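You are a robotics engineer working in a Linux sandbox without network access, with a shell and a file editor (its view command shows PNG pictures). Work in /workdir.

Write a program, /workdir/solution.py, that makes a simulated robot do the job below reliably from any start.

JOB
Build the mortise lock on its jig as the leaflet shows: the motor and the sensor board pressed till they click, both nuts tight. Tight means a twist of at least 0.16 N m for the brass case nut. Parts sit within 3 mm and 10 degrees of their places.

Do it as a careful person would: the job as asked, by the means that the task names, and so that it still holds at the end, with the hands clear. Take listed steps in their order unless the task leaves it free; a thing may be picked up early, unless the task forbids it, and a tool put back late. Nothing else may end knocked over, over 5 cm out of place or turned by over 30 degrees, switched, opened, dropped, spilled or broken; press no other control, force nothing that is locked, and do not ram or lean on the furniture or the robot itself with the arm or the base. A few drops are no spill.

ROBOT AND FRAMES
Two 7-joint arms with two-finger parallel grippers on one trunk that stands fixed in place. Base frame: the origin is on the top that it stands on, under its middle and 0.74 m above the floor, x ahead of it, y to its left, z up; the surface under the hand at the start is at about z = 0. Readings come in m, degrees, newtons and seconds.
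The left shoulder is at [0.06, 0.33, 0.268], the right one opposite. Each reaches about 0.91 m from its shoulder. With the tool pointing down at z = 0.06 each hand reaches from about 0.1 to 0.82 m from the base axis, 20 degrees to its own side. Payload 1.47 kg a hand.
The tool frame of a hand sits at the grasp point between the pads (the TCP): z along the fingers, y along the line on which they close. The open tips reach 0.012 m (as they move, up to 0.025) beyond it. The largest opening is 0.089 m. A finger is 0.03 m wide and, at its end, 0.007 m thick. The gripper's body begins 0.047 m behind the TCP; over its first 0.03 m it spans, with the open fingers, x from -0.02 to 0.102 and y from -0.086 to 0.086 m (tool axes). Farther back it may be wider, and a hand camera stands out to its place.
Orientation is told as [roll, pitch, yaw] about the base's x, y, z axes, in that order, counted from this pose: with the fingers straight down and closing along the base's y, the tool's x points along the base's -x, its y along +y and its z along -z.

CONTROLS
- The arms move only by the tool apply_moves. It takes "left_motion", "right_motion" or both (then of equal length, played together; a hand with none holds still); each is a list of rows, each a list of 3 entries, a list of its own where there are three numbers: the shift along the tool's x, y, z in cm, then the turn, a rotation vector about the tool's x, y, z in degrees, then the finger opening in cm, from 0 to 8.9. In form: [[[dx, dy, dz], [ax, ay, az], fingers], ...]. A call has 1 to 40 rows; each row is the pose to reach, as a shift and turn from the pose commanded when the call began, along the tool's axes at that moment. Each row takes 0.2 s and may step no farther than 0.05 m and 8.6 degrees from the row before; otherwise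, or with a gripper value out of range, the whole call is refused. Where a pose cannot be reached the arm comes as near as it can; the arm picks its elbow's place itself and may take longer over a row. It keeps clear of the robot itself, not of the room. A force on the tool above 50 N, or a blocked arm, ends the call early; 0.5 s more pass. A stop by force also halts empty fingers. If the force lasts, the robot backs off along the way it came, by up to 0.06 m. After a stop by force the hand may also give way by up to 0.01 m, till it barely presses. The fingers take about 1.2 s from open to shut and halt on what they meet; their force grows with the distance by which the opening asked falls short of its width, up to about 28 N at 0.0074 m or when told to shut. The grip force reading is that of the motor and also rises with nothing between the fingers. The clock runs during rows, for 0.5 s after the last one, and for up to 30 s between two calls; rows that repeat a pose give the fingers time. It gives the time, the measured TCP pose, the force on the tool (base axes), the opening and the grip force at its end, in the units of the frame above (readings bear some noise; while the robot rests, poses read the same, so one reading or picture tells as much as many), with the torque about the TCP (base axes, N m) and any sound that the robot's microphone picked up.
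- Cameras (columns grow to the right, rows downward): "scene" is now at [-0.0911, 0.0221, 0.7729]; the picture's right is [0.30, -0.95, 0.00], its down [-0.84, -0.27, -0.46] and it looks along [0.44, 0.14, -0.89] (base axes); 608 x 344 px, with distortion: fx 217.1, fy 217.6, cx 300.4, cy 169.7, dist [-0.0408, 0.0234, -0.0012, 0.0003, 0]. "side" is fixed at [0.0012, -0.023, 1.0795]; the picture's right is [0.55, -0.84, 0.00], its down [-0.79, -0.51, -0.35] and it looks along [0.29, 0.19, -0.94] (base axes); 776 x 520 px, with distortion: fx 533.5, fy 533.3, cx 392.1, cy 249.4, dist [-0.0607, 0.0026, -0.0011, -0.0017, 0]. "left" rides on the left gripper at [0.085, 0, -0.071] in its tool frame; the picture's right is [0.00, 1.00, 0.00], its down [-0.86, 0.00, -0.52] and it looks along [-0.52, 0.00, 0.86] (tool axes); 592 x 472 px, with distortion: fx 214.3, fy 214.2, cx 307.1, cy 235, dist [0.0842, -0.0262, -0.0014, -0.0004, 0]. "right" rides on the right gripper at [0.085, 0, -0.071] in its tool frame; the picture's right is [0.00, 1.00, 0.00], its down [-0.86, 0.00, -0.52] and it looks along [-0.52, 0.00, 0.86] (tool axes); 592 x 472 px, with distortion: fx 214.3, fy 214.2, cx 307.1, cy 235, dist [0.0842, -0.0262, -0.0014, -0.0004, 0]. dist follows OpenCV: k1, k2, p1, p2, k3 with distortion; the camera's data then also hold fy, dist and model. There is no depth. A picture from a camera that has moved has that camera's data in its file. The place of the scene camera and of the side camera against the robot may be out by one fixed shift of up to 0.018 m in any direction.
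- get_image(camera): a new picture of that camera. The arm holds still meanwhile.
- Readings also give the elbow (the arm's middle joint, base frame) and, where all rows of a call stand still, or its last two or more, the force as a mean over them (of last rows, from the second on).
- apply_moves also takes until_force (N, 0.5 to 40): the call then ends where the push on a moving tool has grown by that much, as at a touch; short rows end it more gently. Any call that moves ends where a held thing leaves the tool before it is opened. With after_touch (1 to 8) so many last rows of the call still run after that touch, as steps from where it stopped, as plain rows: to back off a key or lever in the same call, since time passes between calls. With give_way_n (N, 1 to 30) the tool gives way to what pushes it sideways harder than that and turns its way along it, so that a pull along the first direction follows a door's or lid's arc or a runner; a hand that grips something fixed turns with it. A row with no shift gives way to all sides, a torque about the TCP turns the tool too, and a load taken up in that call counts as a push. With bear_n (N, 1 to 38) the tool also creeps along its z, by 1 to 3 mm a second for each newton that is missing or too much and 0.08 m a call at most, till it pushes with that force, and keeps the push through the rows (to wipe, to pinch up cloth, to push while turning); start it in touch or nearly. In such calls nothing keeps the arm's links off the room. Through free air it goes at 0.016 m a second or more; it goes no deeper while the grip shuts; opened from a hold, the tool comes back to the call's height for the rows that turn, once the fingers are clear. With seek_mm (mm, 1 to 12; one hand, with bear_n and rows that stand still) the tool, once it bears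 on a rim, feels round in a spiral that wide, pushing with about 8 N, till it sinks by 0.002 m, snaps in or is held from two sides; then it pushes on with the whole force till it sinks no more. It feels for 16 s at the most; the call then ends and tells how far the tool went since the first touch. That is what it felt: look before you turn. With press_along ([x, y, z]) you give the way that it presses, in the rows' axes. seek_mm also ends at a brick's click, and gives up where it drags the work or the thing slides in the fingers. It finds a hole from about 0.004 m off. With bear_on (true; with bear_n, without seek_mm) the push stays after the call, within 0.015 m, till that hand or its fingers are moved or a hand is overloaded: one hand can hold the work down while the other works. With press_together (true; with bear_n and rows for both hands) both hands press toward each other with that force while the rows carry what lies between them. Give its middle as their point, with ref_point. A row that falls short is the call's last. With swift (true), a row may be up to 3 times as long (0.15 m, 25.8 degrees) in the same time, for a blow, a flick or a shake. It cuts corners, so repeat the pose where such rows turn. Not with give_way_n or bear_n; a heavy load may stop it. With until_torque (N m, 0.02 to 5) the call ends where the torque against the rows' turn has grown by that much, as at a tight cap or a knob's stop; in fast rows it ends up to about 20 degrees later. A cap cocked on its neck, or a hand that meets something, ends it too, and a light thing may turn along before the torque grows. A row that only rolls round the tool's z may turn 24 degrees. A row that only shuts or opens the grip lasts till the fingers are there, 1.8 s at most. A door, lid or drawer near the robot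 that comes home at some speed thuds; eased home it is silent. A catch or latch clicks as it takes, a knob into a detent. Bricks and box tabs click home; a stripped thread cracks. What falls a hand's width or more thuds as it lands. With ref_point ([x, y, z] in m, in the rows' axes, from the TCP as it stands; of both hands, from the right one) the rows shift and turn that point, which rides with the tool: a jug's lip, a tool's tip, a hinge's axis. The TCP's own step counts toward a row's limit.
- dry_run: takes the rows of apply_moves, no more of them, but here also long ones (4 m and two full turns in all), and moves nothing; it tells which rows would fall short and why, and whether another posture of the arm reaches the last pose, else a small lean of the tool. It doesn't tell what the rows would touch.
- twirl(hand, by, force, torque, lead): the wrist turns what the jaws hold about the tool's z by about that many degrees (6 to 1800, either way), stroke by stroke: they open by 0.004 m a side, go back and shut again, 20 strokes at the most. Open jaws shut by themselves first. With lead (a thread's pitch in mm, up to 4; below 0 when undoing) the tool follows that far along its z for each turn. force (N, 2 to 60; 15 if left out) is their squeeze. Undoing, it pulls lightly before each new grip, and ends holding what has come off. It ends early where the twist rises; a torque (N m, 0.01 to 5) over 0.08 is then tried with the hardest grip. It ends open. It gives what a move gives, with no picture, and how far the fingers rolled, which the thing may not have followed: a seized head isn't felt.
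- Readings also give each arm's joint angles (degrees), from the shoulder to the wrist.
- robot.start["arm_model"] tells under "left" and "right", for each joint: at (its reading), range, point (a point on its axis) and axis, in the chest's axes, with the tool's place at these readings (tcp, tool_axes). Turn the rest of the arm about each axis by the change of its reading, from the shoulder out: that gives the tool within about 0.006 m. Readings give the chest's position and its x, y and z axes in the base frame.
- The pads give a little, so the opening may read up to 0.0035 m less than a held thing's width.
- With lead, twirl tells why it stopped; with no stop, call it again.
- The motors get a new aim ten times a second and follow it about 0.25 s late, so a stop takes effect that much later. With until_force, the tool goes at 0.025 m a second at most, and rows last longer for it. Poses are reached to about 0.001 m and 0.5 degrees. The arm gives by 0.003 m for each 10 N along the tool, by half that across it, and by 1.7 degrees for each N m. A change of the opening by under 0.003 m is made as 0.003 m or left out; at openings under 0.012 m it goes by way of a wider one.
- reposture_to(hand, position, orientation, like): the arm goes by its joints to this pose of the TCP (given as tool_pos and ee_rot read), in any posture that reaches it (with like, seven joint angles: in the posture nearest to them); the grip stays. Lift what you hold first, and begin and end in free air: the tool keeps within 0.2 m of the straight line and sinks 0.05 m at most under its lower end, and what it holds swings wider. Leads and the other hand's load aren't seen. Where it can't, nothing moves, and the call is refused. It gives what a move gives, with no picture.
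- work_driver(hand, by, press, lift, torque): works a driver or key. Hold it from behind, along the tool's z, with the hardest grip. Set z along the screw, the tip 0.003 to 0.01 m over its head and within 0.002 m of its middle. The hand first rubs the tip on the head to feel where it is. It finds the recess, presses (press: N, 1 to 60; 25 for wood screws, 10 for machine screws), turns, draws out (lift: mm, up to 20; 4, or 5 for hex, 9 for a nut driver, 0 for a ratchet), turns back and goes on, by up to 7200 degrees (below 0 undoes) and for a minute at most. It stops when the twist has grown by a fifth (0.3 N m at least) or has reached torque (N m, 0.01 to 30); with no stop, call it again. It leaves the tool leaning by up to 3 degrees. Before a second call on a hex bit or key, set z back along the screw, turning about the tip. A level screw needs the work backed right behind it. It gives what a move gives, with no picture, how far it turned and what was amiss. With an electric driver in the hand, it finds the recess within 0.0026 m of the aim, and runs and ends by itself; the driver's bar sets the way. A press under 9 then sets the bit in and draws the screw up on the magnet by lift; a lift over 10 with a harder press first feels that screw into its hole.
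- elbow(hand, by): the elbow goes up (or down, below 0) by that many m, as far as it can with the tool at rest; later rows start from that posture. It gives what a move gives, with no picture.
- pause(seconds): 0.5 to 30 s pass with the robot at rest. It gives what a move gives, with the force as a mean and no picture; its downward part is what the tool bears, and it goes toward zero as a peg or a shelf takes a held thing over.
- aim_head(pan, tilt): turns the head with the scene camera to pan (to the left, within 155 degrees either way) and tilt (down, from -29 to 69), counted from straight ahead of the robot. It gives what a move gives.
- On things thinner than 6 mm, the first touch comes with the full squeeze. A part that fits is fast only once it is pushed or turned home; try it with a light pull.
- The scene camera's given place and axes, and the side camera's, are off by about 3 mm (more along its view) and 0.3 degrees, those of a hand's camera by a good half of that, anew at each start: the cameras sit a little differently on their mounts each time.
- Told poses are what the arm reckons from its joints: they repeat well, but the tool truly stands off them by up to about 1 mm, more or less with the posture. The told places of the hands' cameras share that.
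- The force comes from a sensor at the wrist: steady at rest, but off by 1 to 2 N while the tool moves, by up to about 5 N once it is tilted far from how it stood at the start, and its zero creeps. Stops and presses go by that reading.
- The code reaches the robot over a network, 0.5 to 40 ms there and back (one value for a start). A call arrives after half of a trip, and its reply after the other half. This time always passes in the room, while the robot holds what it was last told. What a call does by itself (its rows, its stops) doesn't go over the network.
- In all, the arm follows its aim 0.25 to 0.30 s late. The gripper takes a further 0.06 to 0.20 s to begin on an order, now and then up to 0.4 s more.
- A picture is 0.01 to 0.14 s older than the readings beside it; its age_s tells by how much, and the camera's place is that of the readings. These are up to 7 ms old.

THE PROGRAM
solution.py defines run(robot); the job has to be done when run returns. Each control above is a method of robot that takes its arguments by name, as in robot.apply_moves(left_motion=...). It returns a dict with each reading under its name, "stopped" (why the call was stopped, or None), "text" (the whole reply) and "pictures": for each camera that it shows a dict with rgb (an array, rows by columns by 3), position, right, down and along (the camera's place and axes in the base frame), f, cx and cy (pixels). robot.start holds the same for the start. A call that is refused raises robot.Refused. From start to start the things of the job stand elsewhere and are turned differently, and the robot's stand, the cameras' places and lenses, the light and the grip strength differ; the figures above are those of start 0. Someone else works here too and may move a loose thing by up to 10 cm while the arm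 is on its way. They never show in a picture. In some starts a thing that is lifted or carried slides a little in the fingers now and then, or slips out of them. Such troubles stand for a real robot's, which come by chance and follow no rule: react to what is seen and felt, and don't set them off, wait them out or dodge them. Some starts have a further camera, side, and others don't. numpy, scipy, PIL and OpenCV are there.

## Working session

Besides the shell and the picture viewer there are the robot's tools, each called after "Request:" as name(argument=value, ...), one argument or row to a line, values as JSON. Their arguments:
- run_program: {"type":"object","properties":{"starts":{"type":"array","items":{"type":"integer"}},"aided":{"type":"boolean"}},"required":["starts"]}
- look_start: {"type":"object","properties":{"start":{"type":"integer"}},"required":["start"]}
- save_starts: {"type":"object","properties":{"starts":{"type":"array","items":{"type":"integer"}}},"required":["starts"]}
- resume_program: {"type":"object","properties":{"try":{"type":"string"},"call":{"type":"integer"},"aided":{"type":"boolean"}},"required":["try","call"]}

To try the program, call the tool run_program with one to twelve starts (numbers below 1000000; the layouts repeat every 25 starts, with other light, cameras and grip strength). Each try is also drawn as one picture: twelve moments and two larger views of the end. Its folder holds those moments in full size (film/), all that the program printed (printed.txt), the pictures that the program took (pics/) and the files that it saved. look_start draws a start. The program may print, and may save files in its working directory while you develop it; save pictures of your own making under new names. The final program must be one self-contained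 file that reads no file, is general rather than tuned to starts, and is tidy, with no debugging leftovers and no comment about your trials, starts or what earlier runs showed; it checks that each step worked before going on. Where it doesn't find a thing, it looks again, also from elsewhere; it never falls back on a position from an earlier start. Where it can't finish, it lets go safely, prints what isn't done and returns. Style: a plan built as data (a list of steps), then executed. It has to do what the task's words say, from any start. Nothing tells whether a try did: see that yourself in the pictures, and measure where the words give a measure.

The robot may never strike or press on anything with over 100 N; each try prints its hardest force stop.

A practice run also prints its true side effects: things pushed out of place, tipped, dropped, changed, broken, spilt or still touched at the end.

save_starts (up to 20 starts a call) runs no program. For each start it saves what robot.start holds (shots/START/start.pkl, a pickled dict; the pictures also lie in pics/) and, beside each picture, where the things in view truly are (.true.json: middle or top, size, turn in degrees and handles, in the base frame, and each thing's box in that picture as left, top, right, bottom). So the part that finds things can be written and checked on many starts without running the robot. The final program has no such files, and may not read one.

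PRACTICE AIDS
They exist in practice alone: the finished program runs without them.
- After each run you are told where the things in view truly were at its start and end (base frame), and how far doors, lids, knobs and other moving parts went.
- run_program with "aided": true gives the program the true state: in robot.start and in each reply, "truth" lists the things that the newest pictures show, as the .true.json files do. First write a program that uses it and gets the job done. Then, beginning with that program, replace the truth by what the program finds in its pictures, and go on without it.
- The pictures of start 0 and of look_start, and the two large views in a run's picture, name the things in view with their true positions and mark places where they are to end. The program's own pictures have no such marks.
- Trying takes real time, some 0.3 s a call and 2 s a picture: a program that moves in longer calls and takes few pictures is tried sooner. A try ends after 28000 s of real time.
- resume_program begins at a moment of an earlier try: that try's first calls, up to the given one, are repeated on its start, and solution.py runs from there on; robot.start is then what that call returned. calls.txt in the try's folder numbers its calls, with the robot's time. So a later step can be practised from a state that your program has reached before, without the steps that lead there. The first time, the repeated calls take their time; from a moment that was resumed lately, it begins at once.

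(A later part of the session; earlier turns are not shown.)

```bash
cd /workdir; cat src/e_arm.py src/f_plan.py
```

```text
# ---------------------------------------------------------------- the hands and their moves

DOWN = np.diag([-1.0, 1.0, -1.0, 1.0])
SHUT, WIDEST = 2.5, 88.0
COLUMNS = {'right': np.array([60.0, -330.0]), 'left': np.array([60.0, 330.0])}


def hand_pose(x, y, z, yaw, lean=(0.0, 0.0)):
    """A tool pose with the fingers down; at yaw 0 they close along y and the camera is toward -x."""
    return twist([x, y, z, *lean, 0.0]) @ pose(yaw=yaw) @ DOWN


def split(tool):
    """The position, yaw and lean that make up a tool pose."""
    up = -tool[:3, 2]
    axis = np.array([-up[1], up[0]])
    lean = axis / max(norm(axis), 1e-9) * np.degrees(np.arctan2(norm(axis), up[2]))
    return tool[:3, 3].copy(), yaw_of(twist([0, 0, 0, *-lean, 0]) @ tool @ DOWN), lean


def raised(tool, rise):
    """The tool drawn back along its fingers until it stands that much higher."""
    return tool @ pose(z=rise / tool[2, 2])


def aloft(tool, height):
    """The tool drawn back a little and then lifted, until it stands at least that high."""
    back = raised(tool, np.clip(height - tool[2, 3], 0, -80 * tool[2, 2]))
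    return pose(z=max(height - back[2, 3], 0)) @ back


def tip_reach(opening):
    """How far the fingertips reach beyond the TCP."""
    return np.sqrt(55.0 ** 2 - (opening / 2 - 9) ** 2) - 30


def skin(x0, x1, y0, y1, z0, z1, steps, margin):
    """Points on the faces of a box, each with the margin that it needs."""
    axes = [np.linspace(a, b, int(np.ceil((b - a) / s)) + 1) for a, b, s in zip((x0, y0, z0), (x1, y1, z1), steps)]
    grid = np.stack(np.meshgrid(*axes, indexing='ij'), -1)
    outer = np.ones(grid.shape[:3], bool)
    outer[1:-1, 1:-1, 1:-1] = False
    return level(grid[outer], margin)


@functools.cache
def skin_of(shape):
    """Points on the faces of the box around a shape."""
    return skin(*np.c_[shape.low, shape.high].ravel(), (6, 6, 30), 0)[:, :3]


# Boxes in the tool's axes; a finger's are counted from the inner edge of its tip.
FINGER = (((-15.2, 15.2, 0, 7, -40, 0), (2.6, 3.5, 10), 0), ((-8, 8, 7, 14.1, -40, -7), (2.7, 2.4, 11), 0),
          ((-12, 12, 0, 24, -55, -35), (6, 6, 20), 1), ((-12, 12, 10, 42, -75, -47), (6, 6, 14), 2))
PALM = (((-21, 21, -52, 52, -77, -47), (7, 7, 30), 3), ((-38, 38, -52, 52, -150, -77), (19, 18, 37), 3),
        ((66, 104, -22, 22, -110, -52), (7, 7, 29), 3), ((-48, 48, -48, 48, -300, -150), (24, 24, 50), 5))
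FINGER_SKIN, PALM_SKIN = (np.concatenate([skin(*b, s, m) for b, s, m in boxes]) for boxes in (FINGER, PALM))
FINGER_PIECES = [block(*b) for b, _, _ in FINGER]
# Points on the hand, and how far the robot keeps each from the columns' axes.
GUARDS = np.array([[0, 30, -30, 121], [0, -30, -30, 121], [0, 30, -60, 128], [0, -30, -60, 128],
                   [0, 0, -250, 177], [85, 0, -90, 98]], float)


def finger_poses(opening):
    return [pose(yaw=side) @ pose(0, opening / 2, tip_reach(opening)) for side in (0, 180)]


def hand_skin(opening):
    fingers = [level(apply(T, FINGER_SKIN[:, :3]), FINGER_SKIN[:, 3]) for T in finger_poses(opening)]
    return np.concatenate(fingers + [PALM_SKIN])


class Setback(Exception):
    """Something didn't go as planned; the step can be tried anew."""


class NoWay(Setback):
    """A hand can't get to a pose, and hasn't set out for it."""


class Arm:
    """One arm with its gripper and camera."""

    def __init__(self, robot, side):
        self.robot, self.side, self.base = robot, side, COLUMNS[side]
        self.mount = np.eye(4)          # the camera's measured pose against its told one
        self.calibrated = False
        self.held = self.hold = None    # the part in the fingers and its pose in the tool's frame
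        self.width = 0.0                # the part's width between the pads
        self.heard = ''
        self.read(robot.start)
        self.aim, self.gap = self.tool, WIDEST

    def read(self, reply):
        turn = np.eye(4)
        turn[:3, :3] = Rotation.from_euler('xyz', reply[f'{self.side}_ee_rot'], degrees=True).as_matrix()
        self.tool = pose(*1000 * np.array(reply[f'{self.side}_tool_pos'])) @ turn @ DOWN
        self.opening = 1000 * reply[f'{self.side}_opening']
        self.force = np.array(reply[f'{self.side}_ft_force'])
        self.roll = reply[f'{self.side}_joint angles'][6] * np.sign(self.base[1])
        self.reply = reply
        self.heard += reply.get('heard') or ''
        return reply

    def polar(self, point):
        """A point's distance and bearing from the arm's column."""
        offset = point[:2] - self.base
        return norm(offset), np.degrees(np.arctan2(offset[1], offset[0]))

    def wrist(self, tool):
        """A pose's yaw against its bearing; the wrist can't turn through 0."""
        return (split(tool)[1] - self.polar(tool[:3, 3])[1]) % 360

    def strain(self, tool):
        """A cost for how hard a pose is to reach."""
        distance, wrist = self.polar(tool[:3, 3])[0], self.wrist(tool)
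        end, guards = min(wrist, 360 - wrist), apply(tool, GUARDS[:, :3])[:, :2]
        spare = (cdist(list(COLUMNS.values()), guards) - GUARDS[:, 3]).min()
        if distance > 800 or end < 8 or spare < -6:
            return np.inf
        return (distance / 400 + max(45 - end, 0) / 15 + max(260 - distance, 0) * max(100 - end, 0) / 2000
                + max(12 - spare, 0) / 5 + max(self.polar(apply(tool, [0, 0, -400]))[0] - 700, 0) / 25)

    @property
    def span(self):
        return self.width if self.held else self.gap

    def at(self, distance, bearing):
        return self.base + distance * np.array([np.cos(np.radians(bearing)), np.sin(np.radians(bearing))])

    def route(self, start, goal, step=40.0, turn=8.0):
        """Poses from start to goal: round the column if the way is long, and within the wrist's range."""
        (p, yaw0, lean0), (q, yaw1, lean1) = split(start), split(goal)
        (r0, a0), (r1, a1) = self.polar(p), self.polar(q)
        about = 180 + (self.roll if start is self.aim else 0)
        yaw0, yaw1 = a0 + about + wrap(yaw0 - a0 - about), a1 + (yaw1 - a1) % 360
        curved = norm(q - p) > 120
        length = norm([r1 - r0, max(r0, r1) * np.radians(a1 - a0), q[2] - p[2]]) if curved else norm(q - p)
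        count = int(np.ceil(max(length / step, np.hypot(yaw1 - yaw0, norm(lean1 - lean0)) / turn, 1)))
        poses = []
        for t in np.arange(1, count + 1) / count:
            point = p + (q - p) * t
            if curved:
                point[:2] = self.at(r0 + (r1 - r0) * t, a0 + (a1 - a0) * t)
            poses.append(hand_pose(*point, yaw0 + (yaw1 - yaw0) * t, lean0 + (lean1 - lean0) * t))
        return poses

    def course(self, stops, step=40.0, turn=8.0):
        return [T for a, b in zip([self.aim] + stops, stops) for T in self.route(a, b, step, turn)]

    def rows(self, poses):
        moves = [untwist(inv(self.aim) @ T) for T in poses]
        for before, move in zip(moves, moves[1:]):
            if norm(move[3:] - before[3:]) > 180:
                move[3:] *= 1 - 360 / norm(move[3:])
        return {f'{self.side}_motion': [[(m[:3] / 10).tolist(), m[3:].tolist(), self.gap / 10] for m in moves]}

    def reaches(self, stops):
        poses = self.course(stops, 100, 30)
        answer = self.robot.dry_run(**self.rows(poses[::-1][::len(poses) // 41 + 1][::-1]))['text']
        trace('dry', self.side, answer)
        return 'short' not in answer

    def play(self, poses, **guard):
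        """Runs through the poses and tells whether a guard ended the move."""
        for first in range(0, len(poses), 40):
            batch = poses[first:first + 40]
            stopped = self.read(self.robot.apply_moves(**self.rows(batch), **guard))['stopped']
            miss = untwist(inv(batch[-1]) @ self.tool)
            off = norm(miss[:3]) > 5 or norm(miss[3:]) > 3
            if guard and stopped:
                self.aim = min(self.course(batch, 0.25), key=lambda T: norm((T - self.tool)[:3, 3]))
            else:
                self.aim = self.tool if stopped or off else batch[-1] @ twist(0.3 * miss)
            trace('play', self, len(batch), guard, stopped, miss)
            if self.held and not max(self.width - 4, SHUT) < self.opening < self.width + 4:
                raise Setback(f'the {self.held.name} slipped in the fingers')
            if guard and stopped:
                return True
            if stopped or (off and not guard):
                raise Setback(f'the {self.side} arm did not get through: {stopped}')
        return False

    def go(self, *stops, step=40.0):
        poses = self.course(list(stops), step)
        self.play(poses + poses[-1:])

    def feel(self, *stops, step=1.5, force=4.0):
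        """Creeps along the stops and tells whether something was touched on the way."""
        return self.play(self.course(list(stops), step), until_force=force)

    def push(self, depth):
        """Aims deeper into what the hand touches, so that the arm's spring presses on it, and eases any side load."""
        goal = pose(*self.force[:2] / 8, -depth) @ self.aim
        poses = self.course([goal], 1.5)
        stopped = self.read(self.robot.apply_moves(**self.rows(poses + poses[-1:])))['stopped']
        self.aim = self.tool if stopped else goal
        trace('play', self, len(poses), 'push', stopped, untwist(inv(goal) @ self.tool))

    def set_gap(self, gap):
        gap = min(gap, WIDEST)
        if gap != self.gap:
            self.gap = gap
            self.read(self.robot.apply_moves(**self.rows([self.aim])))

    def twirl(self, by, **how):
        """Turns what is between the fingers, which end open; tells why that stopped, if it did."""
        stopped = self.read(self.robot.twirl(hand=self.side, by=by, **how))['stopped']
        self.aim, self.gap = self.tool, self.opening
        return stopped

    def lift_elbow(self):
        self.read(self.robot.elbow(hand=self.side, by=0.3))

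    def picture(self):
        view = View(self.robot.get_image(camera=self.side)['pictures'][self.side])
        view.arm, view.tool, view.pose = self, self.tool, view.told @ self.mount
        view.free[int(view.centre[1] + 0.73 * view.focal[1]):] = 0
        for finger in finger_poses(self.width if self.held else self.opening):
            cover_up(view, view.free, FINGER_PIECES, self.tool @ finger, 1 if self.calibrated else 5)
        trace('picture', view)
        return view


# ---------------------------------------------------------------- the plan

@dataclass
class Grip:
    """A family of ways to hold a part, in the part's frame; the first of each list is the best."""
    width: float
    tips: tuple                 # heights of the fingertips
    shifts: tuple = (0,)        # places along the fingers' width
    turns: tuple = (90,)        # 90 closes along the part's x, 0 along its y
    centre: tuple = (0, 0)
    squares: bool = True        # whether the pads turn the part square to themselves

    def tools(self):
        """Each tool pose with a cost for its rank."""
        ranked = itertools.product(enumerate(self.tips), enumerate(self.shifts), enumerate(self.turns), (0, 180))
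        for (i, tips), (j, shift), (k, turn), flip in ranked:
            place = pose(*self.centre, 0, turn) @ pose(shift, 0, tips + tip_reach(self.width), flip)
            yield 0.5 * i + 0.15 * j + 0.15 * k, place @ DOWN


def pinch(points, shift, tips):
    """Where pads of a given place and depth meet some points: cost, middle and width; None if they can't hold."""
    depth = np.minimum(tips - points[:, 2], 15.2 - np.abs(points[:, 0] - shift))
    if depth.max() < 2:
        return None
    sides = points[depth > -1, 1].min(), points[depth > -1, 1].max()
    spots, width = [(depth >= 2) & (np.abs(points[:, 1] - side) < 0.5) for side in sides], sides[1] - sides[0]
    if not (spots[0].any() and spots[1].any() and 6 < width < WIDEST - 12):
        return None
    if cdist(*(points[spot][:, ::2] for spot in spots)).min() > 1.5 + 0.1 * width:
        return None
    bite = min(depth[spot].max() for spot in spots)
    lever = norm(np.mean([points[spot, ::2].mean(0) for spot in spots], 0))
    return 0.3 * max(6 - bite, 0) + lever / 15 + width / 40, np.mean(sides), width


def pinches(part):
    """Grips of any turn and lean on a part as it lies: cost, tool pose in the part's frame, and width."""
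    shape, found = part.shape, []
    axes = [(pose(yaw=turn), 0.5 * bool(part.period and turn % 90)) for turn in range(0, 180, 15)]
    for (axis, skew), lean in itertools.product(axes + [(twist([0, 0, 0, 90, 0, 0]), 0)], range(0, 360, 15)):
        frame = pose(*shape.centre) @ axis @ twist([0, 0, 0, 0, lean, 0])
        ahead, aside, down, height = (part.pose @ frame)[2] * [1, 1, -1, 1]
        if down < 0.45 or abs(aside) > 0.55:
            continue
        points, options = apply(inv(frame), shape.facets[0]), []
        for shift in range(-36, 37, 4):
            top = points[np.abs(points[:, 0] - shift) < 13, 2].min(initial=99)
            table = (height + shift * ahead - 15.2 * abs(ahead) - 0.4) / down
            for tips in {min(top + bite, table) for bite in (3.4, 6, 11, 17)}:
                if hold := pinch(points, shift, tips):
                    options.append((hold[0], frame @ pose(shift, hold[1], tips - tip_reach(hold[2])), hold[2]))
        for cost, tool, width in sorted(options, key=lambda option: option[0])[:12:2]:
            cost += skew + np.degrees(np.arccos(min(down, 1))) / 25 + 3 * abs(aside)
            found += [(cost, tool @ pose(yaw=flip), width) for flip in (0, 180)]
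    return found


def best_rest(part, tool, width):
    """The most upright rest on which a hand with this grip can lay a part, and a cost for it."""
    tools, hand = part.shape.rests @ tool, hand_skin(width + 5)
    drops = np.maximum((2 * hand[:, 3] - tools[:, 2, :3] @ hand[:, :3].T).max(1) - tools[:, 2, 3], 0)
    leans = np.degrees(np.arccos(np.clip(-tools[:, 2, 2], -1, 1)))
    costs = np.where((drops < 4) & (leans < 66), part.rest_tilts / 10 + leans / 25 + drops / 2, np.inf)
    return costs.min(), part.shape.rests[costs.argmin()], drops[costs.argmin()]


@dataclass
class Step:
    """One part and its seat in the jig's frame."""
    part: str
    seat: tuple
    grip: Grip
    drop: float = 0.0           # how far over its seat it is let go, where the fingers can't follow
    shy: float = None           # down to this height it keeps a little off the faceplate
    finish: str = 'place'       # place, press or screw
    proud: float = 1.5          # how far over its seat it may come to rest before that


ROUND = (0, 3, -3, 6, -6)
HUB = Grip(13.8, (11,), ROUND, squares=False)
SLEEVE = Grip(12.9, (10, 13), ROUND, squares=False)
NUT = Grip(23.6, (12.5,), squares=False)
NUT_TORQUE = 0.24               # N m; half as much again as the job asks for

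PLAN = [
    Step('spring', (-70, -28.3, 0), Grip(10.8, (2.2,), (4, 6)), drop=3.6),
    Step('latch bolt', (-70, 17.2, 0), Grip(24, (6,), (14, 12)), shy=15),
    Step('dead bolt', (4, 4.05, 0), Grip(33.8, (6,), (27.5, 25)), shy=19.2),
    Step('follower', (*RING, 0), Grip(24.4, (7, 12.5), (3, 0, 6), (0, 15, -15), squares=False)),
    Step('brass tumbler', (4, -5, 4), Grip(21.6, (-1.2,), (-14.5, -12)), drop=1.6),
    Step('blue tumbler', (4, -5, 8), Grip(21.6, (-1.2,), (-14.5,)), drop=1.6),
    Step('copper tumbler', (4, -5, 12), Grip(25.9, (-1.2,), (-14,), centre=(-2.15, 0)), drop=1.6),
    Step('sensor board', (46, 40.5, 0), Grip(25.2, (7.8,), (-7.9,), centre=(0.3, 0)), shy=14, finish='press', proud=3),
    Step('motor', (79, -7.8, 0), Grip(20, (6.5,), (-12, -14, -10)), finish='press', proud=3),
    Step('black gear', (*SMALL_PIN, 0), HUB),
    Step('white gear', (*LARGE_PIN, 0), HUB),
    Step('sleeve', (*POSTS[0], 0), SLEEVE),
    Step('sleeve', (*POSTS[1], 0), SLEEVE),
    Step('cover', (0, 0, 4.3), Grip(25.5, (20.3,), (0, 3, -3), centre=(4, -1)), shy=18),
    Step('nut', (*POSTS[0], 22.8), NUT, finish='screw', proud=8.5),
    Step('nut', (*POSTS[1], 22.8), NUT, finish='screw', proud=8.5),
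    Step('bar', (*RING, 0), Grip(8, (48,))),
]


def inventory():
    """All that is searched for."""
    on_tray = ('white', 'mat')
    return ([Thing('jig', levels=(-5,), foot=FLOOR), Thing('tray', 180, (6,)), Thing('cover'),
             Thing('large carton', 180, (4, 102), ground=(), tall=True),
             Thing('small carton', 180, (4, 81), ground=(), tall=True),
             Thing('leaflet', 360, (4,), tall=True)]
            + [Thing(f'{metal} tumbler', 360, (2,), 16, on_tray, 'pedestal') for metal in ('brass', 'blue', 'copper')]
            + [Thing('bar', 90, (42,), 8, on_tray, 'socket', roll=180), Thing('spring', 180, (6,), roll=7.5),
               Thing('latch bolt', 360, (6,)), Thing('dead bolt', 360, (6,)), Thing('follower', 360, (14,)),
               Thing('sensor board'), Thing('motor'), Thing('black gear', 0), Thing('white gear', 0),
               Thing('sleeve', 0, roll=180), Thing('sleeve', 0, roll=180), Thing('nut', 0), Thing('nut', 0)])


# Where each hand looks over the table from: distance and bearing from its column, and yaw against the bearing.
STATIONS = {
    'right': ((330, 65, 180), (440, 55, 270), (440, 27, 270), (440, 2, 270), (400, 0, 180), (240, 10, 180),
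              (250, 48, 180)),
    'left': ((250, 70, 180), (430, 55, 180), (440, 33, 90), (490, 14, 30), (410, -38, 90), (440, -15, 180),
             (440, 11, 180), (240, 35, 180), (230, -5, 180), (240, -45, 180)),
}
LOOKOUT = 220.0
PARKED = {'left': hand_pose(200, 620, 300, -115), 'right': hand_pose(330, -400, 250, 165)}
```

```bash
cd /workdir; cat src/g_bench.py; cat exp/devtrace.py
```

```text
# ---------------------------------------------------------------- what is where, and how to get there

class Bench:
    """Both arms and all that is known about the table."""

    def __init__(self, robot):
        self.robot = robot
        self.arms = [Arm(robot, side) for side in ('right', 'left')]
        self.fixed = [Thing('column', pose=pose(*arm.base), tall=True) for arm in self.arms]
        self.fixed.append(Thing('pole', pose=pose(), tall=True))
        self.things = inventory()
        self.jig, self.tray = self.things[:2]
        self.fitted = {}                # the parts in the lock, with their poses in the jig's frame
        self.bare = None                # points of bare mat, each with the free radius around it
        self.working = None             # the arm that is over the table

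    def known(self, *apart):
        return [t for t in self.fixed + self.things if t.pose is not None and t not in apart]

    def room(self, tools, opening, apart=None, arm=None):
        """The least gap between the things and a hand, with the arm's load, over some tool poses."""
        hand = hand_skin(opening)
        if arm and arm.held:
            hand, apart = np.r_[hand, level(apply(arm.hold, skin_of(arm.held.shape)), 0)], arm.held
        points = np.concatenate([apply(T, hand[:, :3]) for T in tools])
        margins = np.tile(hand[:, 3], len(tools))
        low = points[:, 2] < 130
        gaps = [(points[:, 2] - margins).min() + 2]
        for thing in self.known(apart):
            near = slice(None) if thing.tall else low
            gaps.append((thing.clearance(points[near]) - margins[near]).min(initial=99) - 3 * thing.tall)
        return min(gaps)

    def lifted(self, arm, tool, rise=0.0, gap=6.0, openings=()):
        """The tool drawn back by at least the rise, until it is in free air, also at other openings."""
        for more in np.arange(0, 300, 8):
            if all(self.room([raised(tool, rise + more)], o, arm=arm) > gap for o in (arm.span, *openings)):
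                break
        return raised(tool, rise + more)

    def draw_back(self, arm, rise, opening):
        """Takes an empty hand into free air and sets its fingers there."""
        tool = self.lifted(arm, arm.aim, rise, openings=((arm.span + opening) / 2, opening))
        if tool[2, 3] > arm.aim[2, 3] + 1:
            arm.go(tool, step=15)
        arm.set_gap(opening)

    def paths(self, arm, start, goal):
        """Free ways from one free pose to another: the lowest first, then those by way of open air."""
        enough = min(8.0, self.room([start, goal], arm.span, arm=arm) - 1)
        bearing = (arm.polar(start[:3, 3])[1] + arm.polar(goal[:3, 3])[1]) / 2
        for detour, height in itertools.product((False, True), (0, 90, 110, 140, 180, 230, 300)):
            via = [hand_pose(*arm.at(330, bearing), max(height, 180), bearing + 180)] * detour
            first, last = ([aloft(T, height)] * int(height > T[2, 3] + 1) for T in (start, goal))
            stops = first + via + last + [goal]
            poses = [T for a, b in zip([start] + stops, stops) for T in arm.route(a, b, 16, 10)]
            if self.room(poses, arm.span, arm=arm) > enough:
                yield stops

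    def travel(self, arm, goal):
        self.take_turn(arm)
        before = arm.wrist(arm.aim)
        stops = next((stops for stops in self.paths(arm, arm.aim, goal) if arm.reaches(stops)), None)
        if stops is None:
            raise NoWay(f'there is no free way for the {arm.side} hand')
        arm.go(*stops)
        if abs(arm.wrist(goal) - before) > 40:
            arm.lift_elbow()

    def take_turn(self, arm):
        """Parks the other arm, so that only one is over the table."""
        if self.working not in (None, arm):
            self.travel(self.working, PARKED[self.working.side])
        self.working = arm

    def look(self, arm, tool=None):
        """A picture from a pose, or from where the hand is."""
        if tool is not None:
            self.travel(arm, tool)
        view = arm.picture()
        for thing in self.known():
            if thing.tall:
                cover_up(view, view.free, thing.shape.solids, thing.pose, 2)
        return view

    def glance(self, arm, tools):
        """Pictures from, or from over, those of some poses that the arm can get to."""
        views = []
        for tool in tools:
            with contextlib.suppress(NoWay):
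                views.append(self.look(arm, self.lifted(arm, tool)))
        return views

    def look_round(self, arm, point):
        """Close pictures of a point from three sides."""
        distance, bearing = arm.polar(point)
        yaws = (270, 180, 90) if arm.wrist(arm.aim) > 180 else (90, 180, 270)
        spot = arm.at(np.clip(distance, 230, 680), bearing)
        return self.glance(arm, [hand_pose(*spot, 102, bearing + yaw) for yaw in yaws])

    def sweep(self):
        """Pictures of the whole table."""
        return [view for arm in sorted(self.arms, key=lambda arm: arm is not self.working)
                for view in self.glance(arm, [hand_pose(*arm.at(distance, bearing), LOOKOUT, bearing + yaw)
                                              for distance, bearing, yaw in STATIONS[arm.side]])]

    def find(self, thing, search):
        hints = [] if thing.pose is None else [thing.pose]
        if thing.name == 'bar' and self.tray.pose is not None:
            hints += [self.tray.pose @ pose(yaw=turn) @ pose(*SOCKET) for turn in (0, 180)]
        return search.find(thing, self.known(thing), hints)

    def find_all(self, things, search):
        """Finds upright things; where several fit at one place, the best fit takes it and the rest search again."""
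        fits = {thing: self.find(thing, search) for thing in things}
        while fits:
            thing = max(fits, key=lambda thing: fits[thing].worth)
            fit = fits.pop(thing)
            trace('found', thing, fit)
            if fit.worth:
                thing.pose = fit.pose
                for other, rival in fits.items():
                    if rival.worth and thing.clearance(apply(rival.pose, [other.shape.middle]))[0] < 8:
                        fits[other] = self.find(other, search)

    def survey(self):
        """Looks over the whole table, calibrates both cameras on the jig and finds everything."""
        if self.working is None:
            for arm in self.arms[::-1]:
                arm.go(pose(z=20) @ arm.aim)
            self.arms[1].go(PARKED['left'])
        views = self.sweep()
        search = Search(views)
        for thing in self.things:
            if thing.large:
                self.find_all([thing], search)
        if self.jig.pose is None:
            raise Setback('the jig is not to be seen')
        for arm in sorted(self.arms, key=lambda arm: arm is not self.working):
            self.calibrate(arm)
        for view in views:
            view.pose = view.told @ view.arm.mount
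        search = Search(views)
        for thing in self.things[1:]:
            if thing.large:
                self.find_all([thing], search)
        self.find_all([thing for thing in self.things if not thing.large], search)
        self.fixed += [Thing(thing.stand, pose=pose(z=-thing.foot) @ thing.pose) for thing in self.known() if thing.stand]
        self.bare = Chart(views, 0).bare_spots()

    def calibrate(self, arm):
        """Finds how the camera sits on the hand from pictures of the jig."""
        views = self.look_round(arm, self.jig.pose[:3, 3])
        if len(views) < 2:
            raise Setback(f'the {arm.side} hand does not get over the jig')
        cameras, fit = [inv(v.told) @ self.jig.pose for v in views], Fit()
        for reach in (10, 6, 3):
            fit = fit_edges(self.jig.shape, views, lambda x: [twist(x[6:]) @ C @ twist(x[:6]) for C in cameras],
                            [3, 3, 0.01, 0.05, 0.05, 1, 2, 2, 2, 0.25, 0.25, 0.25], reach, start=fit.x)
        trace('calibrated', arm, fit, self.jig.pose @ twist(fit.x[:6]))
        if fit.match < 0.35:
            raise Setback('the jig does not look as it should')
        arm.mount, arm.calibrated = inv(twist(fit.x[6:])), True
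        self.jig.pose = self.jig.pose @ twist(fit.x[:6])

    def see(self, part, views):
        """Measures a loose part in close pictures; tells whether it lies about as it was thought to."""
        before, stands, guesses, prior = part.pose, part.stands, [part.pose], [2, 2, 2, 5, 5, 5]
        if stands:
            guesses, prior = [], [2, 2, 0.7, 0.2, 0.2, 4 if part.period else 0]
            found = self.find(part, Search(views))
            if found.worth:
                turn = yaw_of(inv(before) @ found.pose)
                turn -= wrap(turn, part.period) if part.period else 0
                guesses = [found.pose @ pose(yaw=flip - turn) for flip in (0, 180)[:1 + ('tumbler' in part.name)]]
        fit = max((fit_pose(part.shape, views, T, prior, 5) for T in guesses), key=lambda f: f.match, default=Fit())
        trace('see', part, views, fit)
        if fit.match < 0.3 or tint(views, part.shape, fit.pose) < 0.3:
            part.lose()
            return False
        part.pose = upright(fit.pose) if stands else fit.pose
        return part.alike(before, part.pose, 4, 13)

    def examine(self, part, place, hints):
        """The best fit of a part in close pictures of a place; a trace far from their middle is followed."""
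        for _ in range(2):
            arm = min(self.arms, key=lambda arm: arm.polar(place)[0] + 150 * (arm is not self.working))
            fit = Traces(self.look_round(arm, place), part, self.known(part)).locate(self.bare[:, :2], hints)
            trace('examined', part, place, fit)
            if fit.worth < 0.15 or norm((apply(fit.pose, part.shape.middle) - place)[:2]) < 70:
                break
            place = apply(fit.pose, part.shape.middle)
        return fit

    def haunts(self, part):
        """The places where a lost part may be: its last one, then the likeliest of the whole table."""
        if part.last is not None:
            yield part.last
        yield from Traces(self.sweep(), part, self.known(part)).places(self.bare[:, :2], 5)

    def hunt(self, part, hints):
        """Searches for a lost part, which may lie any way up."""
        best = Fit()
        for place in self.haunts(part):
            best = max(best, self.examine(part, place, hints), key=lambda fit: fit.worth)
            if best.worth > 0.33:
                break
        if best.worth < 0.2:
            raise Setback(f'the {part.name} is not to be seen')
        part.lay(best.pose)

    def see_jig(self, views):
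        """Measures the jig in close pictures, with what is fitted or held as cover."""
        masks = [view.free.copy() for view in views]
        for view, mask in zip(views, masks):
            if view.arm.held:
                cover_up(view, mask, view.arm.held.shape.solids, view.tool @ view.arm.hold, 3)
        shape = self.jig.shape.behind(np.eye(4), [(part.shape, T) for part, T in self.fitted.items()])
        fit = fit_pose(shape, views, pose(*self.jig.pose[:2, 3], FLOOR, yaw_of(self.jig.pose)),
                       [2, 2, 1, 0.15, 0.15, 0.5], 6, masks)
        trace('jig', shape, views, fit)
        if fit.match < 0.3:
            raise Setback('the jig does not look as it should')
        self.jig.pose = fit.pose
        for part, T in self.fitted.items():
            part.pose = fit.pose @ T


# ---- development only
import time as _time, pickle as _pickle, os as _os
np.set_printoptions(precision=2, suppress=True, linewidth=220)
_log = open('trace.txt', 'w'); _S = dict(calls=0, pics=0, crops=[], step='survey', truth={}, n=0, t=0)
_NAME={'brass latch bolt':'latch bolt','red bolt spring':'spring','bronze follower':'follower','steel dead bolt':'dead bolt','brass tumbler plate':'brass tumbler','blue tumbler plate':'blue tumbler','copper tumbler plate':'copper tumbler','large white gear':'white gear','small black gear':'black gear','yellow spacer sleeve':'sleeve','mortise case cover':'cover','square handle bar':'bar','brass case nut':'nut','worm drive motor':'motor','bolt sensor board':'sensor board'}
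class _Robot:
    def __init__(s, r): s._r = r; s.start = r.start; s.Refused = r.Refused
    def __getattr__(s, k):
        f = getattr(s._r, k)
        def call(**kw):
            d = f(**kw); _S['calls'] += 1
            if 't' in d: _S['t'] = d['t']
            if d.get('truth'): _S['truth'] = d['truth']
            extra = {a: b for a, b in d.items() if a not in s.start and a not in ('truth',) and 'mean force' not in a and 'stopped in row' not in a and 'joints allow' not in a and 'out of reach' not in a}
            if extra and k not in ('get_image', 'dry_run'): _p('   extra', k, str(extra)[:300])
            return d
        return call
def _p(*a): print(f"[{_S['calls']} {_S['t']:.0f}s]", *a, file=_log, flush=True)
def _u(T): u = untwist(T); return np.r_[u[:3], tilt_of(T), yaw_of(T)]
def _h(T): p, y, l = split(T); return np.r_[p, y, norm(l)]
def _crop(view, shape, T, text, size=260, pad=14):
    C = inv(view.pose) @ T; s = Sites(view, shape, C, 2.0, spacing=3.0); uv = view.project(apply(C, shape.points))
    x0, y0 = np.clip(uv.min(0) - pad, 0, [view.width - 8, view.height - 8]).astype(int); x1, y1 = np.clip(uv.max(0) + pad, [x0 + 8, y0 + 8], [view.width, view.height]).astype(int)
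    k = size / max(x1 - x0, y1 - y0); im = cv2.resize(view.rgb[y0:y1, x0:x1, ::-1].astype(np.uint8), None, fx=k, fy=k, interpolation=cv2.INTER_CUBIC)
    for p in s.uv:
        q = (p - [x0, y0] + 0.5) * k - 0.5; cv2.circle(im, (int(q[0] * 16), int(q[1] * 16)), 10, (255, 0, 255), -1, cv2.LINE_AA, 4)
    out = np.zeros((size + 2, size + 2, 3), np.uint8); out[:im.shape[0], :im.shape[1]] = im
    cv2.putText(out, f'{view.index} {text}', (3, 12), 0, 0.4, (0, 255, 255), 1, cv2.LINE_AA); _S['crops'].append(out)
def _flush():
    c = _S['crops']
    if c:
        c += [c[0] * 0] * (-len(c) % 7); cv2.imwrite(f"fit_{_S['n']:02d}_{_S['step'].replace(' ', '_')}.jpg", np.vstack([np.hstack(c[i:i + 7]) for i in range(0, len(c), 7)]), [1, 92])
    _S['crops'] = []; _S['n'] += 1
def _true(name, T):
    best = None
    for t in _S['truth']:
        if _NAME.get(t['name']) == name:
            sh = SHAPES[name]; c = apply(T, (sh.low + sh.high) / 2); e = np.r_[c - 1000 * np.array(t['centre']), wrap(yaw_of(T) - t['yaw']), t['tilt']]
            if best is None or norm(e[:2]) < norm(best[:2]): best = e
    return '' if best is None else f'err {best}'
_views = []
def trace(kind, *a):
    if kind == 'picture':
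        v = a[0]; _S['pics'] += 1; v.index = _S['pics']; _S['last'] = _S.get('last', [])[-2:] + [v]
        _views.append(dict(index=v.index, side=v.arm.side, tool=v.tool, told=v.told, mount=v.arm.mount, span=v.arm.span, opening=v.arm.opening, held=v.arm.held and v.arm.held.name, hold=v.arm.hold, focal=v.focal, centre=v.centre, dist=v.dist, truth=_S['truth'], step=_S['step']))
        _pickle.dump(_views, open('views.pkl', 'wb'))
    elif kind == 'play':
        arm, n, guard, stopped, miss = a
        if stopped or norm(miss[:3]) > 1.5 or _os.environ.get('ALL') or True: _p('  play', arm.side, n, guard or '', (stopped or '')[:110].replace(": the force on the tool changed by as much as was asked; the commanded pose now lies on the row's line", ' TOUCH')[:90], _h(arm.tool), 'miss', miss[[0, 1, 2, 5]], 'F', arm.force, f'w {arm.opening:.1f}')
    elif kind == 'dry':
        if 'short' in a[1]: _p('  dry', a[1][:200].replace('\n', ' '))
    elif kind == 'candidate': _p('   cand', a[0], np.array(a[1:4]), a[4][[0, 1, 5]])
    elif kind in ('found', 'refound', 'hunted'): _p(kind, a[0].name, a[1].worth and (round(float(a[1].worth), 3), round(float(a[1].match), 2), _u(a[1].pose)))
    elif kind == 'calibrated': _p(kind, a[0].side, a[1].x[6:], round(a[1].match, 2), untwist(a[2]))
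    elif kind == 'see':
        part, views, fit = a
        if fit.pose is None: return _p('see', part.name, 'NOTHING')
        _p('see', part.name, f'm {fit.match:.2f} c {tint(views, part.shape, fit.pose):.2f}', _u(fit.pose), 'd', fit.x, _true(part.name, fit.pose))
        for v in views: _crop(v, part.shape, fit.pose, 'see')
    elif kind == 'held':
        arm, v, fit, start = a
        if start is None: _p('held', f'm {fit.match:.2f} n {fit.length:.0f}', fit.x, _true(arm.held.name, v.tool @ fit.pose)); _crop(v, arm.held.shape, v.tool @ fit.pose, 'held', pad=30)
    elif kind == 'slid': _p('slid?', f'{a[1].match:.2f} -> {a[2].match:.2f}', a[2].x)
    elif kind == 'guess': _S.setdefault('guesses', []).append(a)
    elif kind == 'examined':
        part, place, fit = a; g = sorted(_S.pop('guesses', []), key=lambda o: -o[1].worth)
        _p('examined', part.name, place, f'worth {fit.worth:.2f}', *(() if fit.pose is None else (f'm {fit.match:.2f} s {g[0][2]:.2f} c {g[0][3]:.2f} sh {g[0][4]:.2f} su {g[0][5]:.2f}', _u(part.righted(fit.pose)), _true(part.name, part.righted(fit.pose)), 'next', [round(float(o[1].worth), 2) for o in g if not part.alike(o[1].pose, fit.pose, 4, 15)][:2])))
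        for v in _S['last'][-3:] if fit.pose is not None else (): _crop(v, part.shape, fit.pose, 'hunt', pad=30)
    elif kind == 'laid': _p('laid', f'early {a[1]:.1f}', _u(a[0].held.righted(a[0].tool @ a[0].hold)), 'hand', _h(a[0].tool))
    elif kind == 'jig':
        shape, views, fit = a; _p('jig', f'm {fit.match:.2f}', untwist(fit.pose)); _crop(views[-1], shape, fit.pose, 'jig')
    elif kind == 'way':
        way, here, there = a; _p('way', way.arm.side, f'cost {way.cost:.2f} open {way.opening:.1f}', _h(here), _h(there))
    elif kind == 'gripped': _p('gripped', f'{a[0].opening:.1f} of {a[1]}', a[0].force, a[0].reply[a[0].side + '_grip_force'])
    elif kind == 'lowered': _p('lowered', a[2], a[3] - np.r_[a[1].seat, 0, 0, 0], a[0].force)
    elif kind == 'check':
        step, part, views, fit, u = a; _p('check', part.name, f'm {fit.match:.2f}', u - np.r_[step.seat, 0, 0, 0], _true(part.name, fit.pose))
        for v in views: _crop(v, part.shape, fit.pose, 'check', pad=30)
    elif kind == 'step':
        job, step, attempt = a; _flush(); _S['step'] = step.part; _p('=====', PLAN.index(step), step.part, attempt, f'cpu {_time.process_time():.0f}')
        r = job.robot; job.robot = None
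        for arm in job.arms: arm.robot = None
        state = dict(calls=_S['calls'], pics=_S['pics'], index=PLAN.index(step), job={k: v for k, v in job.__dict__.items() if k not in ('things', 'fixed', 'jig', 'tray', 'fitted', 'arms', 'working')}, fixed=[t.__dict__ for t in job.fixed], things=[t.__dict__ for t in job.things], fitted={job.things.index(t): T for t, T in job.fitted.items()}, arms=[{k: v for k, v in arm.__dict__.items() if k != 'held'} for arm in job.arms], held=[arm.held and job.things.index(arm.held) for arm in job.arms], working=job.working and job.arms.index(job.working))
        _pickle.dump(state, open(f"state_{_S['calls']:04d}.pkl", 'wb')); job.robot = r
        for arm in job.arms: arm.robot = r
    else: _p(kind, *[str(x).replace('\n', ' | ') for x in a])
_run = run
if HOOK: exec(open(HOOK).read())
def run(robot):
    robot = _Robot(robot)
    try:
        if RESUME:
            st = _pickle.load(open(RESUME, 'rb')); job = Job(robot); _S['calls'] = st['calls']
            job.__dict__.update({k: v for k, v in st['job'].items() if k != 'robot'})
            job.fixed = [Thing(d['name'], pose=d['pose'], tall=d['tall']) for d in st['fixed']]
            order = []
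            for d in st['things']:
                t = next(t for t in job.things if t.name == d['name'] and t not in order); order.append(t); t.__dict__.update({k: d[k] for k in ('pose', 'foot', 'last')})
            for arm, d in zip(job.arms, st['arms']): arm.__dict__.update({k: v for k, v in d.items() if k != 'robot'})
            job.fitted = {order[i]: T for i, T in st['fitted'].items()}; job.working = None if st['working'] is None else job.arms[st['working']]
            if 'hook' in globals(): hook(job)
            for step in PLAN[st['index']:STOP]: job.build(step)
            job.withdraw()
        else:
            del PLAN[STOP:]; _run(robot)
    except Exception:
        import traceback; _p(traceback.format_exc()); print(traceback.format_exc()[-600:])
    _flush(); import resource; _p('end', f'cpu {_time.process_time():.0f} mem {resource.getrusage(0).ru_maxrss >> 10}')
```

```bash
cd /workdir; cat src/h_job.py
```

```text
# ---------------------------------------------------------------- carrying out the steps

@dataclass
class Way:
    """How a part is to be taken."""
    cost: float
    arm: Arm
    tool: np.ndarray            # the tool in the part's frame as it lies
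    width: float
    opening: float
    squares: bool = False
    turn: float = 0.0           # the part's turn from how it lies to how it is seated, where it is symmetric


def tightness(gap):
    return np.inf if gap < 0.2 else 2.0 / min(gap, 5.0) - 0.4


class Job(Bench):
    """The steps of the plan, each tried anew until its part is found in its seat."""

    def __init__(self, robot):
        super().__init__(robot)
        self.misses = []                # tool poses at which a grip has failed

    def seat(self, step, turn=0.0):
        return self.jig.pose @ pose(*step.seat, turn)

    def straddle(self, part, tool, width):
        """The cost of bringing the open fingers down around a part, and the opening for it."""
        tools = [tool @ pose(z=-back) for back in ((2,) if tool[2, 2] < -0.99 else (2, 25, 60))]
        failed = sum(norm(untwist(inv(tool) @ miss) * [1, 1, 1, 0.5, 0.5, 0.5]) < 5 for miss in self.misses)
        return min((tightness(self.room(tools, width + spare, part) - 0.5) + cost + 2 * failed, width + spare)
                   for spare, cost in ((10, 0), (5, 0.6)))

    def ways(self, step, part):
        """The ways in which the hand fits both around the part and into the lock, the best first."""
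        grip, ways = step.grip, []
        for rank, tool in grip.tools() if tilt_of(part.pose) < 50 else ():
            rank += 0.3 * (apply(inv(tool), part.shape.centre)[0] < -3)
            takes, sets = [], []
            for turn in np.arange(0, 360, part.period or 15):
                there, here = pose(z=step.drop) @ self.seat(step, turn) @ tool, part.pose @ pose(yaw=turn) @ tool
                sets.append((there, tightness(self.room([there], grip.width + 4, part)), turn))
                takes.append((here, *self.straddle(part, here, grip.width), turn))
            for arm in self.arms:
                best = [sorted((cost + arm.strain(T), *rest) for T, cost, *rest in options)[:2] for options in (takes, sets)]
                for (cost, opening, turn), (more, seat_turn) in itertools.product(*best):
                    ways.append(Way(rank + cost + more, arm, pose(yaw=turn) @ tool, grip.width, opening,
                                    grip.squares, seat_turn - turn))
        return sorted((way for way in ways if way.cost < np.inf), key=lambda way: way.cost)

    def rough_ways(self, part):
        """Ways to take a part that only serve to move it or to set it upright, the best first."""
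        grips = [(cost + best_rest(part, tool, width)[0], tool, width) for cost, tool, width in pinches(part)]
        options = [(cost + arm.strain(part.pose @ tool), arm, tool, width)
                   for cost, tool, width in grips for arm in self.arms]
        ways = []
        for cost, arm, tool, width in sorted((o for o in options if o[0] < np.inf), key=lambda o: o[0]):
            more, opening = self.straddle(part, part.pose @ tool, width)
            if more < np.inf:
                ways.append(Way(cost + more, arm, tool, width, opening))
            if len(ways) == 60:
                break
        return sorted(ways, key=lambda way: way.cost)

    def choose(self, part, ways, step=None):
        """The first of the ways that the arm can follow, or None."""
        for way in ways[:30]:
            self.take_turn(way.arm)
            here = part.pose @ way.tool
            stops = [aloft(here, 110), raised(here, 30), here, pose(z=30) @ here]
            if step:
                there = self.seat(step, way.turn) @ way.tool
                stops += [raised(there, 60), there]
            if way.arm.reaches(stops):
                trace('way', way, here, stops[-1])
                return way
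        return None

    def two_looks(self, arm, tool, rise):
        """Pictures from just before a pose and from straight over it, where the hand ends."""
        near = self.lifted(arm, tool, rise)
        options = (self.lifted(arm, near @ pose(x, y)) for x, y in ((-65, 0), (-20, 50), (-20, -50)))
        far = next((T for T in options if arm.strain(T) < np.inf and arm.reaches([near, T, near])), raised(near, 50))
        return [self.look(arm, far), self.look(arm, near)]

    def take(self, part, way):
        """Looks at a part closely, grips it and lifts it; tells whether it lay as the way was planned for."""
        arm = way.arm
        self.draw_back(arm, 0, way.opening)
        self.misses.append(part.pose @ way.tool)
        if not self.see(part, self.two_looks(arm, part.pose @ way.tool, 30)):
            self.misses.pop()
            return False
        goal = part.pose @ way.tool
        over = raised(goal, arm.aim[2, 3] - goal[2, 3])
        if (arm.feel(over, raised(goal, 6), step=4) or arm.feel(goal)) and arm.tool[2, 3] > goal[2, 3] + 2.8:
            raise Setback(f'the fingers met something over the {part.name}')
        arm.set_gap(0)
        trace('gripped', arm, way.width)
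        if not max(way.width - 4, SHUT) < arm.opening < way.width + 2:
            raise Setback(f'the {part.name} is not rightly between the fingers')
        # The pads centre the part, and square it if it has flat sides.
        slip = untwist(inv(goal) @ arm.tool)
        hold = inv(way.tool @ pose(slip[0], 0, slip[2], 0 if way.squares else slip[5]))
        arm.held, arm.hold, arm.width = part, hold, max(way.width, arm.opening)
        arm.hold = self.see_held(arm, arm.picture(), [0.3, 0.3, 0.1, 0.1, 0.1, 1.5 if part.period else 0]).pose
        rest = arm.aim
        if arm.feel(pose(z=8) @ rest, step=4, force=12):
            self.let_go(arm)
            raise Setback(f'the {part.name} is stuck')
        self.misses.pop()
        arm.go(self.lifted(arm, pose(z=30) @ rest, gap=10), step=15)
        return True

    @staticmethod
    def see_held(arm, view, prior, reach=4.0, start=None):
        """Fits the held part's pose in the tool's frame; the prior is given in the tool's axes."""
        middle, camera = apply(arm.hold, arm.held.shape.middle) * [0, 0, 1], inv(view.pose) @ view.tool
        fit = fit_edges(arm.held.shape, [view], lambda x: [camera @ about(middle, x) @ arm.hold],
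                        np.maximum(prior, 1e-3), reach, start=start)
        fit.pose = about(middle, fit.x) @ arm.hold
        trace('held', arm, view, fit, start)
        return fit

    def watch_hold(self, arm, view):
        """Measures the held part anew; one that has slid far has to be laid down and taken again."""
        spin = bool(arm.held.period)
        fit = self.see_held(arm, view, [0.3, 0.1, 0.3, 0.1, 1.0, 0.2 * spin])
        starts = [[x, 0, z, 0, pitch, 0] for x, z in ((0, 0), (0, 4), (-4, 0), (4, 0)) for pitch in (0, -12, 12)]
        slid = max((self.see_held(arm, view, [3, 0.3, 4, 0.3, 10, 0.5 * spin], 6, x) for x in starts),
                   key=lambda f: f.match)
        trace('slid', arm, fit, slid)
        if slid.match > 1.25 * fit.match + 0.03:
            arm.hold = slid.pose
            raise Setback(f'the {arm.held.name} has slid in the fingers')
        arm.hold = fit.pose

    def let_go(self, arm):
        arm.held.pose, arm.held = arm.tool @ arm.hold, None
        arm.set_gap(arm.width + 4.5)
        arm.go(raised(arm.aim, 6), step=3)
        self.draw_back(arm, 26, arm.gap)

    def spots(self, arm):
        """Places of bare mat with room around them, the nearest to the held part first."""
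        part, here = arm.held, (arm.aim @ arm.hold)[:2, 3]
        radius = norm(part.shape.points - part.shape.centre, axis=1).max()
        distances = cdist(self.bare[:, :2], [arm.base, *COLUMNS.values()])
        spots = self.bare[(self.bare[:, 2] > radius + 14) & (distances[:, 0] < 560) & (distances.min(1) > 240), :2]
        spots = spots[spots[:, 0] > arm.base[0] + 50]
        rings = np.concatenate([disc(0, 0, r) for r in np.linspace(0, 1, 5)])
        for thing in self.known(part):
            points = (spots[:, None] + rings * (radius + (80 if thing.tall else 16))).reshape(-1, 2)
            spots = spots[thing.clearance(level(points, 1.0)).reshape(-1, len(rings)).min(1) > 4]
        return sorted(spots, key=lambda xy: norm(xy - here))

    def lay_outs(self, arm, step):
        """Poses of the held part on free spots, as upright as may be and easily taken again, each with the tool's."""
        part = arm.held
        _, rest, drop = best_rest(part, inv(arm.hold), arm.width)
        for xy in self.spots(arm)[:60:4]:
            options = []
            for turn in range(0, 360, 30):
                part.pose = pose(*xy, 0, turn) @ rest
                tool = pose(z=drop) @ part.pose @ inv(arm.hold)
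                cost = abs(arm.wrist(tool) - arm.wrist(arm.aim)) / 90 + arm.strain(tool)
                cost += self.straddle(part, tool, arm.width)[0]
                if cost < np.inf and step and part.period:
                    cost += min((way.cost for way in self.ways(step, part)), default=20)
                options.append((cost, part.pose, tool))
            for cost, lying, tool in sorted(options, key=lambda option: option[0]):
                if cost < np.inf and arm.reaches([pose(z=30) @ tool, tool, raised(tool, 30)]):
                    yield lying, tool
                    break

    def set_down(self, arm, step=None):
        """Lays the held part on the mat; an early touch counts as the mat once it has come at two spots."""
        part, touches = arm.held, []
        for lying, tool in self.lay_outs(arm, step):
            with contextlib.suppress(NoWay):
                self.travel(arm, self.lifted(arm, pose(z=30) @ tool))
                arm.feel(pose(z=25) @ tool, pose(z=6) @ tool, step=4) or arm.feel(pose(z=-1.5) @ tool)
                early = arm.tool[2, 3] - tool[2, 3]
                trace('laid', arm, early)
                if early < 3 or any(abs(early - touch) < 1.5 for touch in touches):
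                    self.let_go(arm)
                    part.lay(lying)
                    return
                touches.append(early)
                arm.go(pose(z=30) @ tool)
        raise Setback(f'there is no place for the {part.name}')

    def height(self, arm):
        """How high the held part is over the floor of the case."""
        return (inv(self.jig.pose) @ arm.tool @ arm.hold)[2, 3]

    def lower(self, step, way):
        """Carries the held part over its seat and feels it down, a little aside each time that it catches."""
        arm, low, (x, y, _) = way.arm, step.seat[2] + step.drop, step.seat

        def tool_for(dx, dy, height):
            return upright(self.jig.pose @ pose(x + dx, y + dy, height, way.turn)) @ inv(arm.hold)

        views = self.two_looks(arm, tool_for(0, 0, low), POST_TOP + 6 - low)
        self.see_jig(views)
        self.watch_hold(arm, views[-1])
        top = self.height(arm)
        for dx, dy in ((0, 0), (0, -0.4), (0.8, 0), (-0.8, 0), (0, -1.0), (0, 0.8)):
            stops = [tool_for(dx, dy, top)]
            if step.shy:
                stops = [tool_for(dx, dy - 1.3, top), tool_for(dx, dy - 1.3, step.shy + 1), tool_for(dx, dy, step.shy)]
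            for force in (5, 10):
                touched = arm.feel(*stops, tool_for(dx, dy, low - (0 if step.drop else 2)), force=force)
                trace('lowered', arm, step, touched, untwist(inv(self.jig.pose) @ arm.tool @ arm.hold))
                if self.height(arm) < low + step.proud:
                    return
                stops = []
            top = max(self.height(arm) + 4, (step.shy or 0) + 4)
            arm.go(raised(arm.aim, top - self.height(arm)))
        raise Setback(f'the {arm.held.name} does not go into its seat')

    def place(self, arm, step, part):
        """Lets the part go in its seat; tells whether it is seen there."""
        self.let_go(arm)
        return self.check(arm, step, part)

    def press(self, arm, step, part):
        """Presses on the part with the shut fingers, harder and harder, until it clicks."""
        self.let_go(arm)
        over = arm.aim
        arm.set_gap(0)
        top = raised(over, self.seat(step)[2, 3] + part.shape.high[2] + tip_reach(0) - over[2, 3])
        for _ in range(3):
            if 'snap' not in arm.heard:
                arm.feel(raised(top, 8), step=4) or arm.feel(raised(top, -3))
                trace('note', 'press touch', arm.tool[2, 3] - top[2, 3], arm.force)
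                while 'snap' not in arm.heard and arm.force[2] < 46 and arm.aim[2, 3] > top[2, 3] - 22:
                    arm.push(np.clip((48 - arm.force[2]) / 3.3, 0.5, 3))
                    if arm.reply['stopped']:
                        break
                trace('note', 'pressed', arm.tool[2, 3] - top[2, 3], arm.force, arm.heard)
                arm.go(raised(top, 6), over, step=4)
        if 'snap' not in arm.heard:
            raise Setback(f'the {part.name} does not click')
        return True

    def screw(self, arm, step, part):
        """Runs the nut down its post until it is tight; tells whether it is seen down on the cover."""
        start, turns, rolled = arm.aim, self.height(arm) - step.seat[2], 0.0
        part.pose, arm.held = self.seat(step), None
        while rolled < 360 * (turns + 5):
            stopped = arm.twirl(1800, force=15, torque=NUT_TORQUE, lead=1.0)
            rolled += max(arm.reply['fingers rolled'], 100)
            trace('note', 'twirled', self.height(arm), rolled, stopped, arm.heard)
            if stopped:
                break
            arm.go(pose(z=arm.tool[2, 3] - start[2, 3]) @ start)
        arm.go(raised(arm.aim, 6), step=3)
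        if not (stopped and 'torque asked' in stopped):
            raise Setback(f'the {part.name} does not get tight')
        self.tight = True
        return self.check(arm, step, part)

    def check(self, arm, step, part):
        """Tells from two pictures whether a part sits in its seat."""
        self.draw_back(arm, 0, max(arm.gap, 50))
        views = self.glance(arm, [arm.aim, arm.aim @ pose(x=-65)])
        seat = self.seat(step)
        others = [(thing.shape, thing.pose) for thing in (self.jig, *self.fitted)]
        fit = fit_pose(part.shape.behind(seat, others), views, seat, [1, 1, 1, 2, 2, 3 if part.period else 0], 5)
        trace('check', step, part, views, fit, untwist(inv(self.jig.pose) @ fit.pose))
        part.pose = fit.pose
        if fit.match > 0.3 and self.seated(step, part):
            return True
        part.lose()
        return False

    def seated(self, step, part):
        return part.alike(part.pose, self.seat(step), 2.7, 8)

    def attempt(self, step, part):
        """Brings a part a stage nearer to its seat; tells whether it sits there."""
        if part.pose is None:
            self.hunt(part, [self.seat(step)])
            if self.seated(step, part) and (step.finish == 'place' or self.tight):
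                return True
        way = self.choose(part, self.ways(step, part), step)
        if way is None:
            way = self.choose(part, self.rough_ways(part))
            if way is None:
                raise Setback(f'there is no way to take the {part.name}')
            if self.take(part, way):
                self.set_down(way.arm, step)
            return False
        if not self.take(part, way):
            return False
        way.arm.heard = ''
        self.lower(step, way)
        return getattr(self, step.finish)(way.arm, step, part)

    def recover(self, step=None):
        """Draws the working hand back into free air, and lays down what it still holds."""
        arm = self.working
        if arm.held and arm.opening < SHUT:
            arm.held.pose, arm.held = arm.tool @ arm.hold, None
        if arm.held:
            arm.width = arm.opening
        elif arm.gap == 0:
            arm.set_gap(arm.opening + 5)
        arm.go(self.lifted(arm, arm.aim, 30), step=8)
        if arm.held:
            self.set_down(arm, step)
            return True
        return False

    def build(self, step):
        """Fits the step's part; after a setback the part is looked for anew, unless it was in the hand."""
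        part = next(t for t in self.things if t.name == step.part and t not in self.fitted)
        self.misses, self.tight, trouble = [], False, None
        for attempt in range(12):
            trace('step', self, step, attempt)
            try:
                if trouble and not self.recover(step):
                    part.lose()
                trouble = None
                if self.attempt(step, part):
                    self.fitted[part], part.pose = pose(*step.seat), self.seat(step)
                    return
            except (Setback, self.robot.Refused) as setback:
                trace('note', 'SETBACK', setback)
                trouble = setback
        raise Setback(trouble or f'the {part.name} does not stay in its seat')

    def withdraw(self):
        """Empties the working hand and parks it."""
        for _ in range(3):
            with contextlib.suppress(Setback, self.robot.Refused):
                self.recover()
                self.travel(self.working, PARKED[self.working.side])
                return


def run(robot):
    job, steps = Job(robot), list(PLAN)
    try:
        job.survey()
        while steps:
            job.build(steps[0])
            steps.pop(0)
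    except (Setback, robot.Refused) as setback:
        print(f'Stopped because {setback}. Not fitted: {", ".join(step.part for step in steps)}.')
    if job.working:
        job.withdraw()
```

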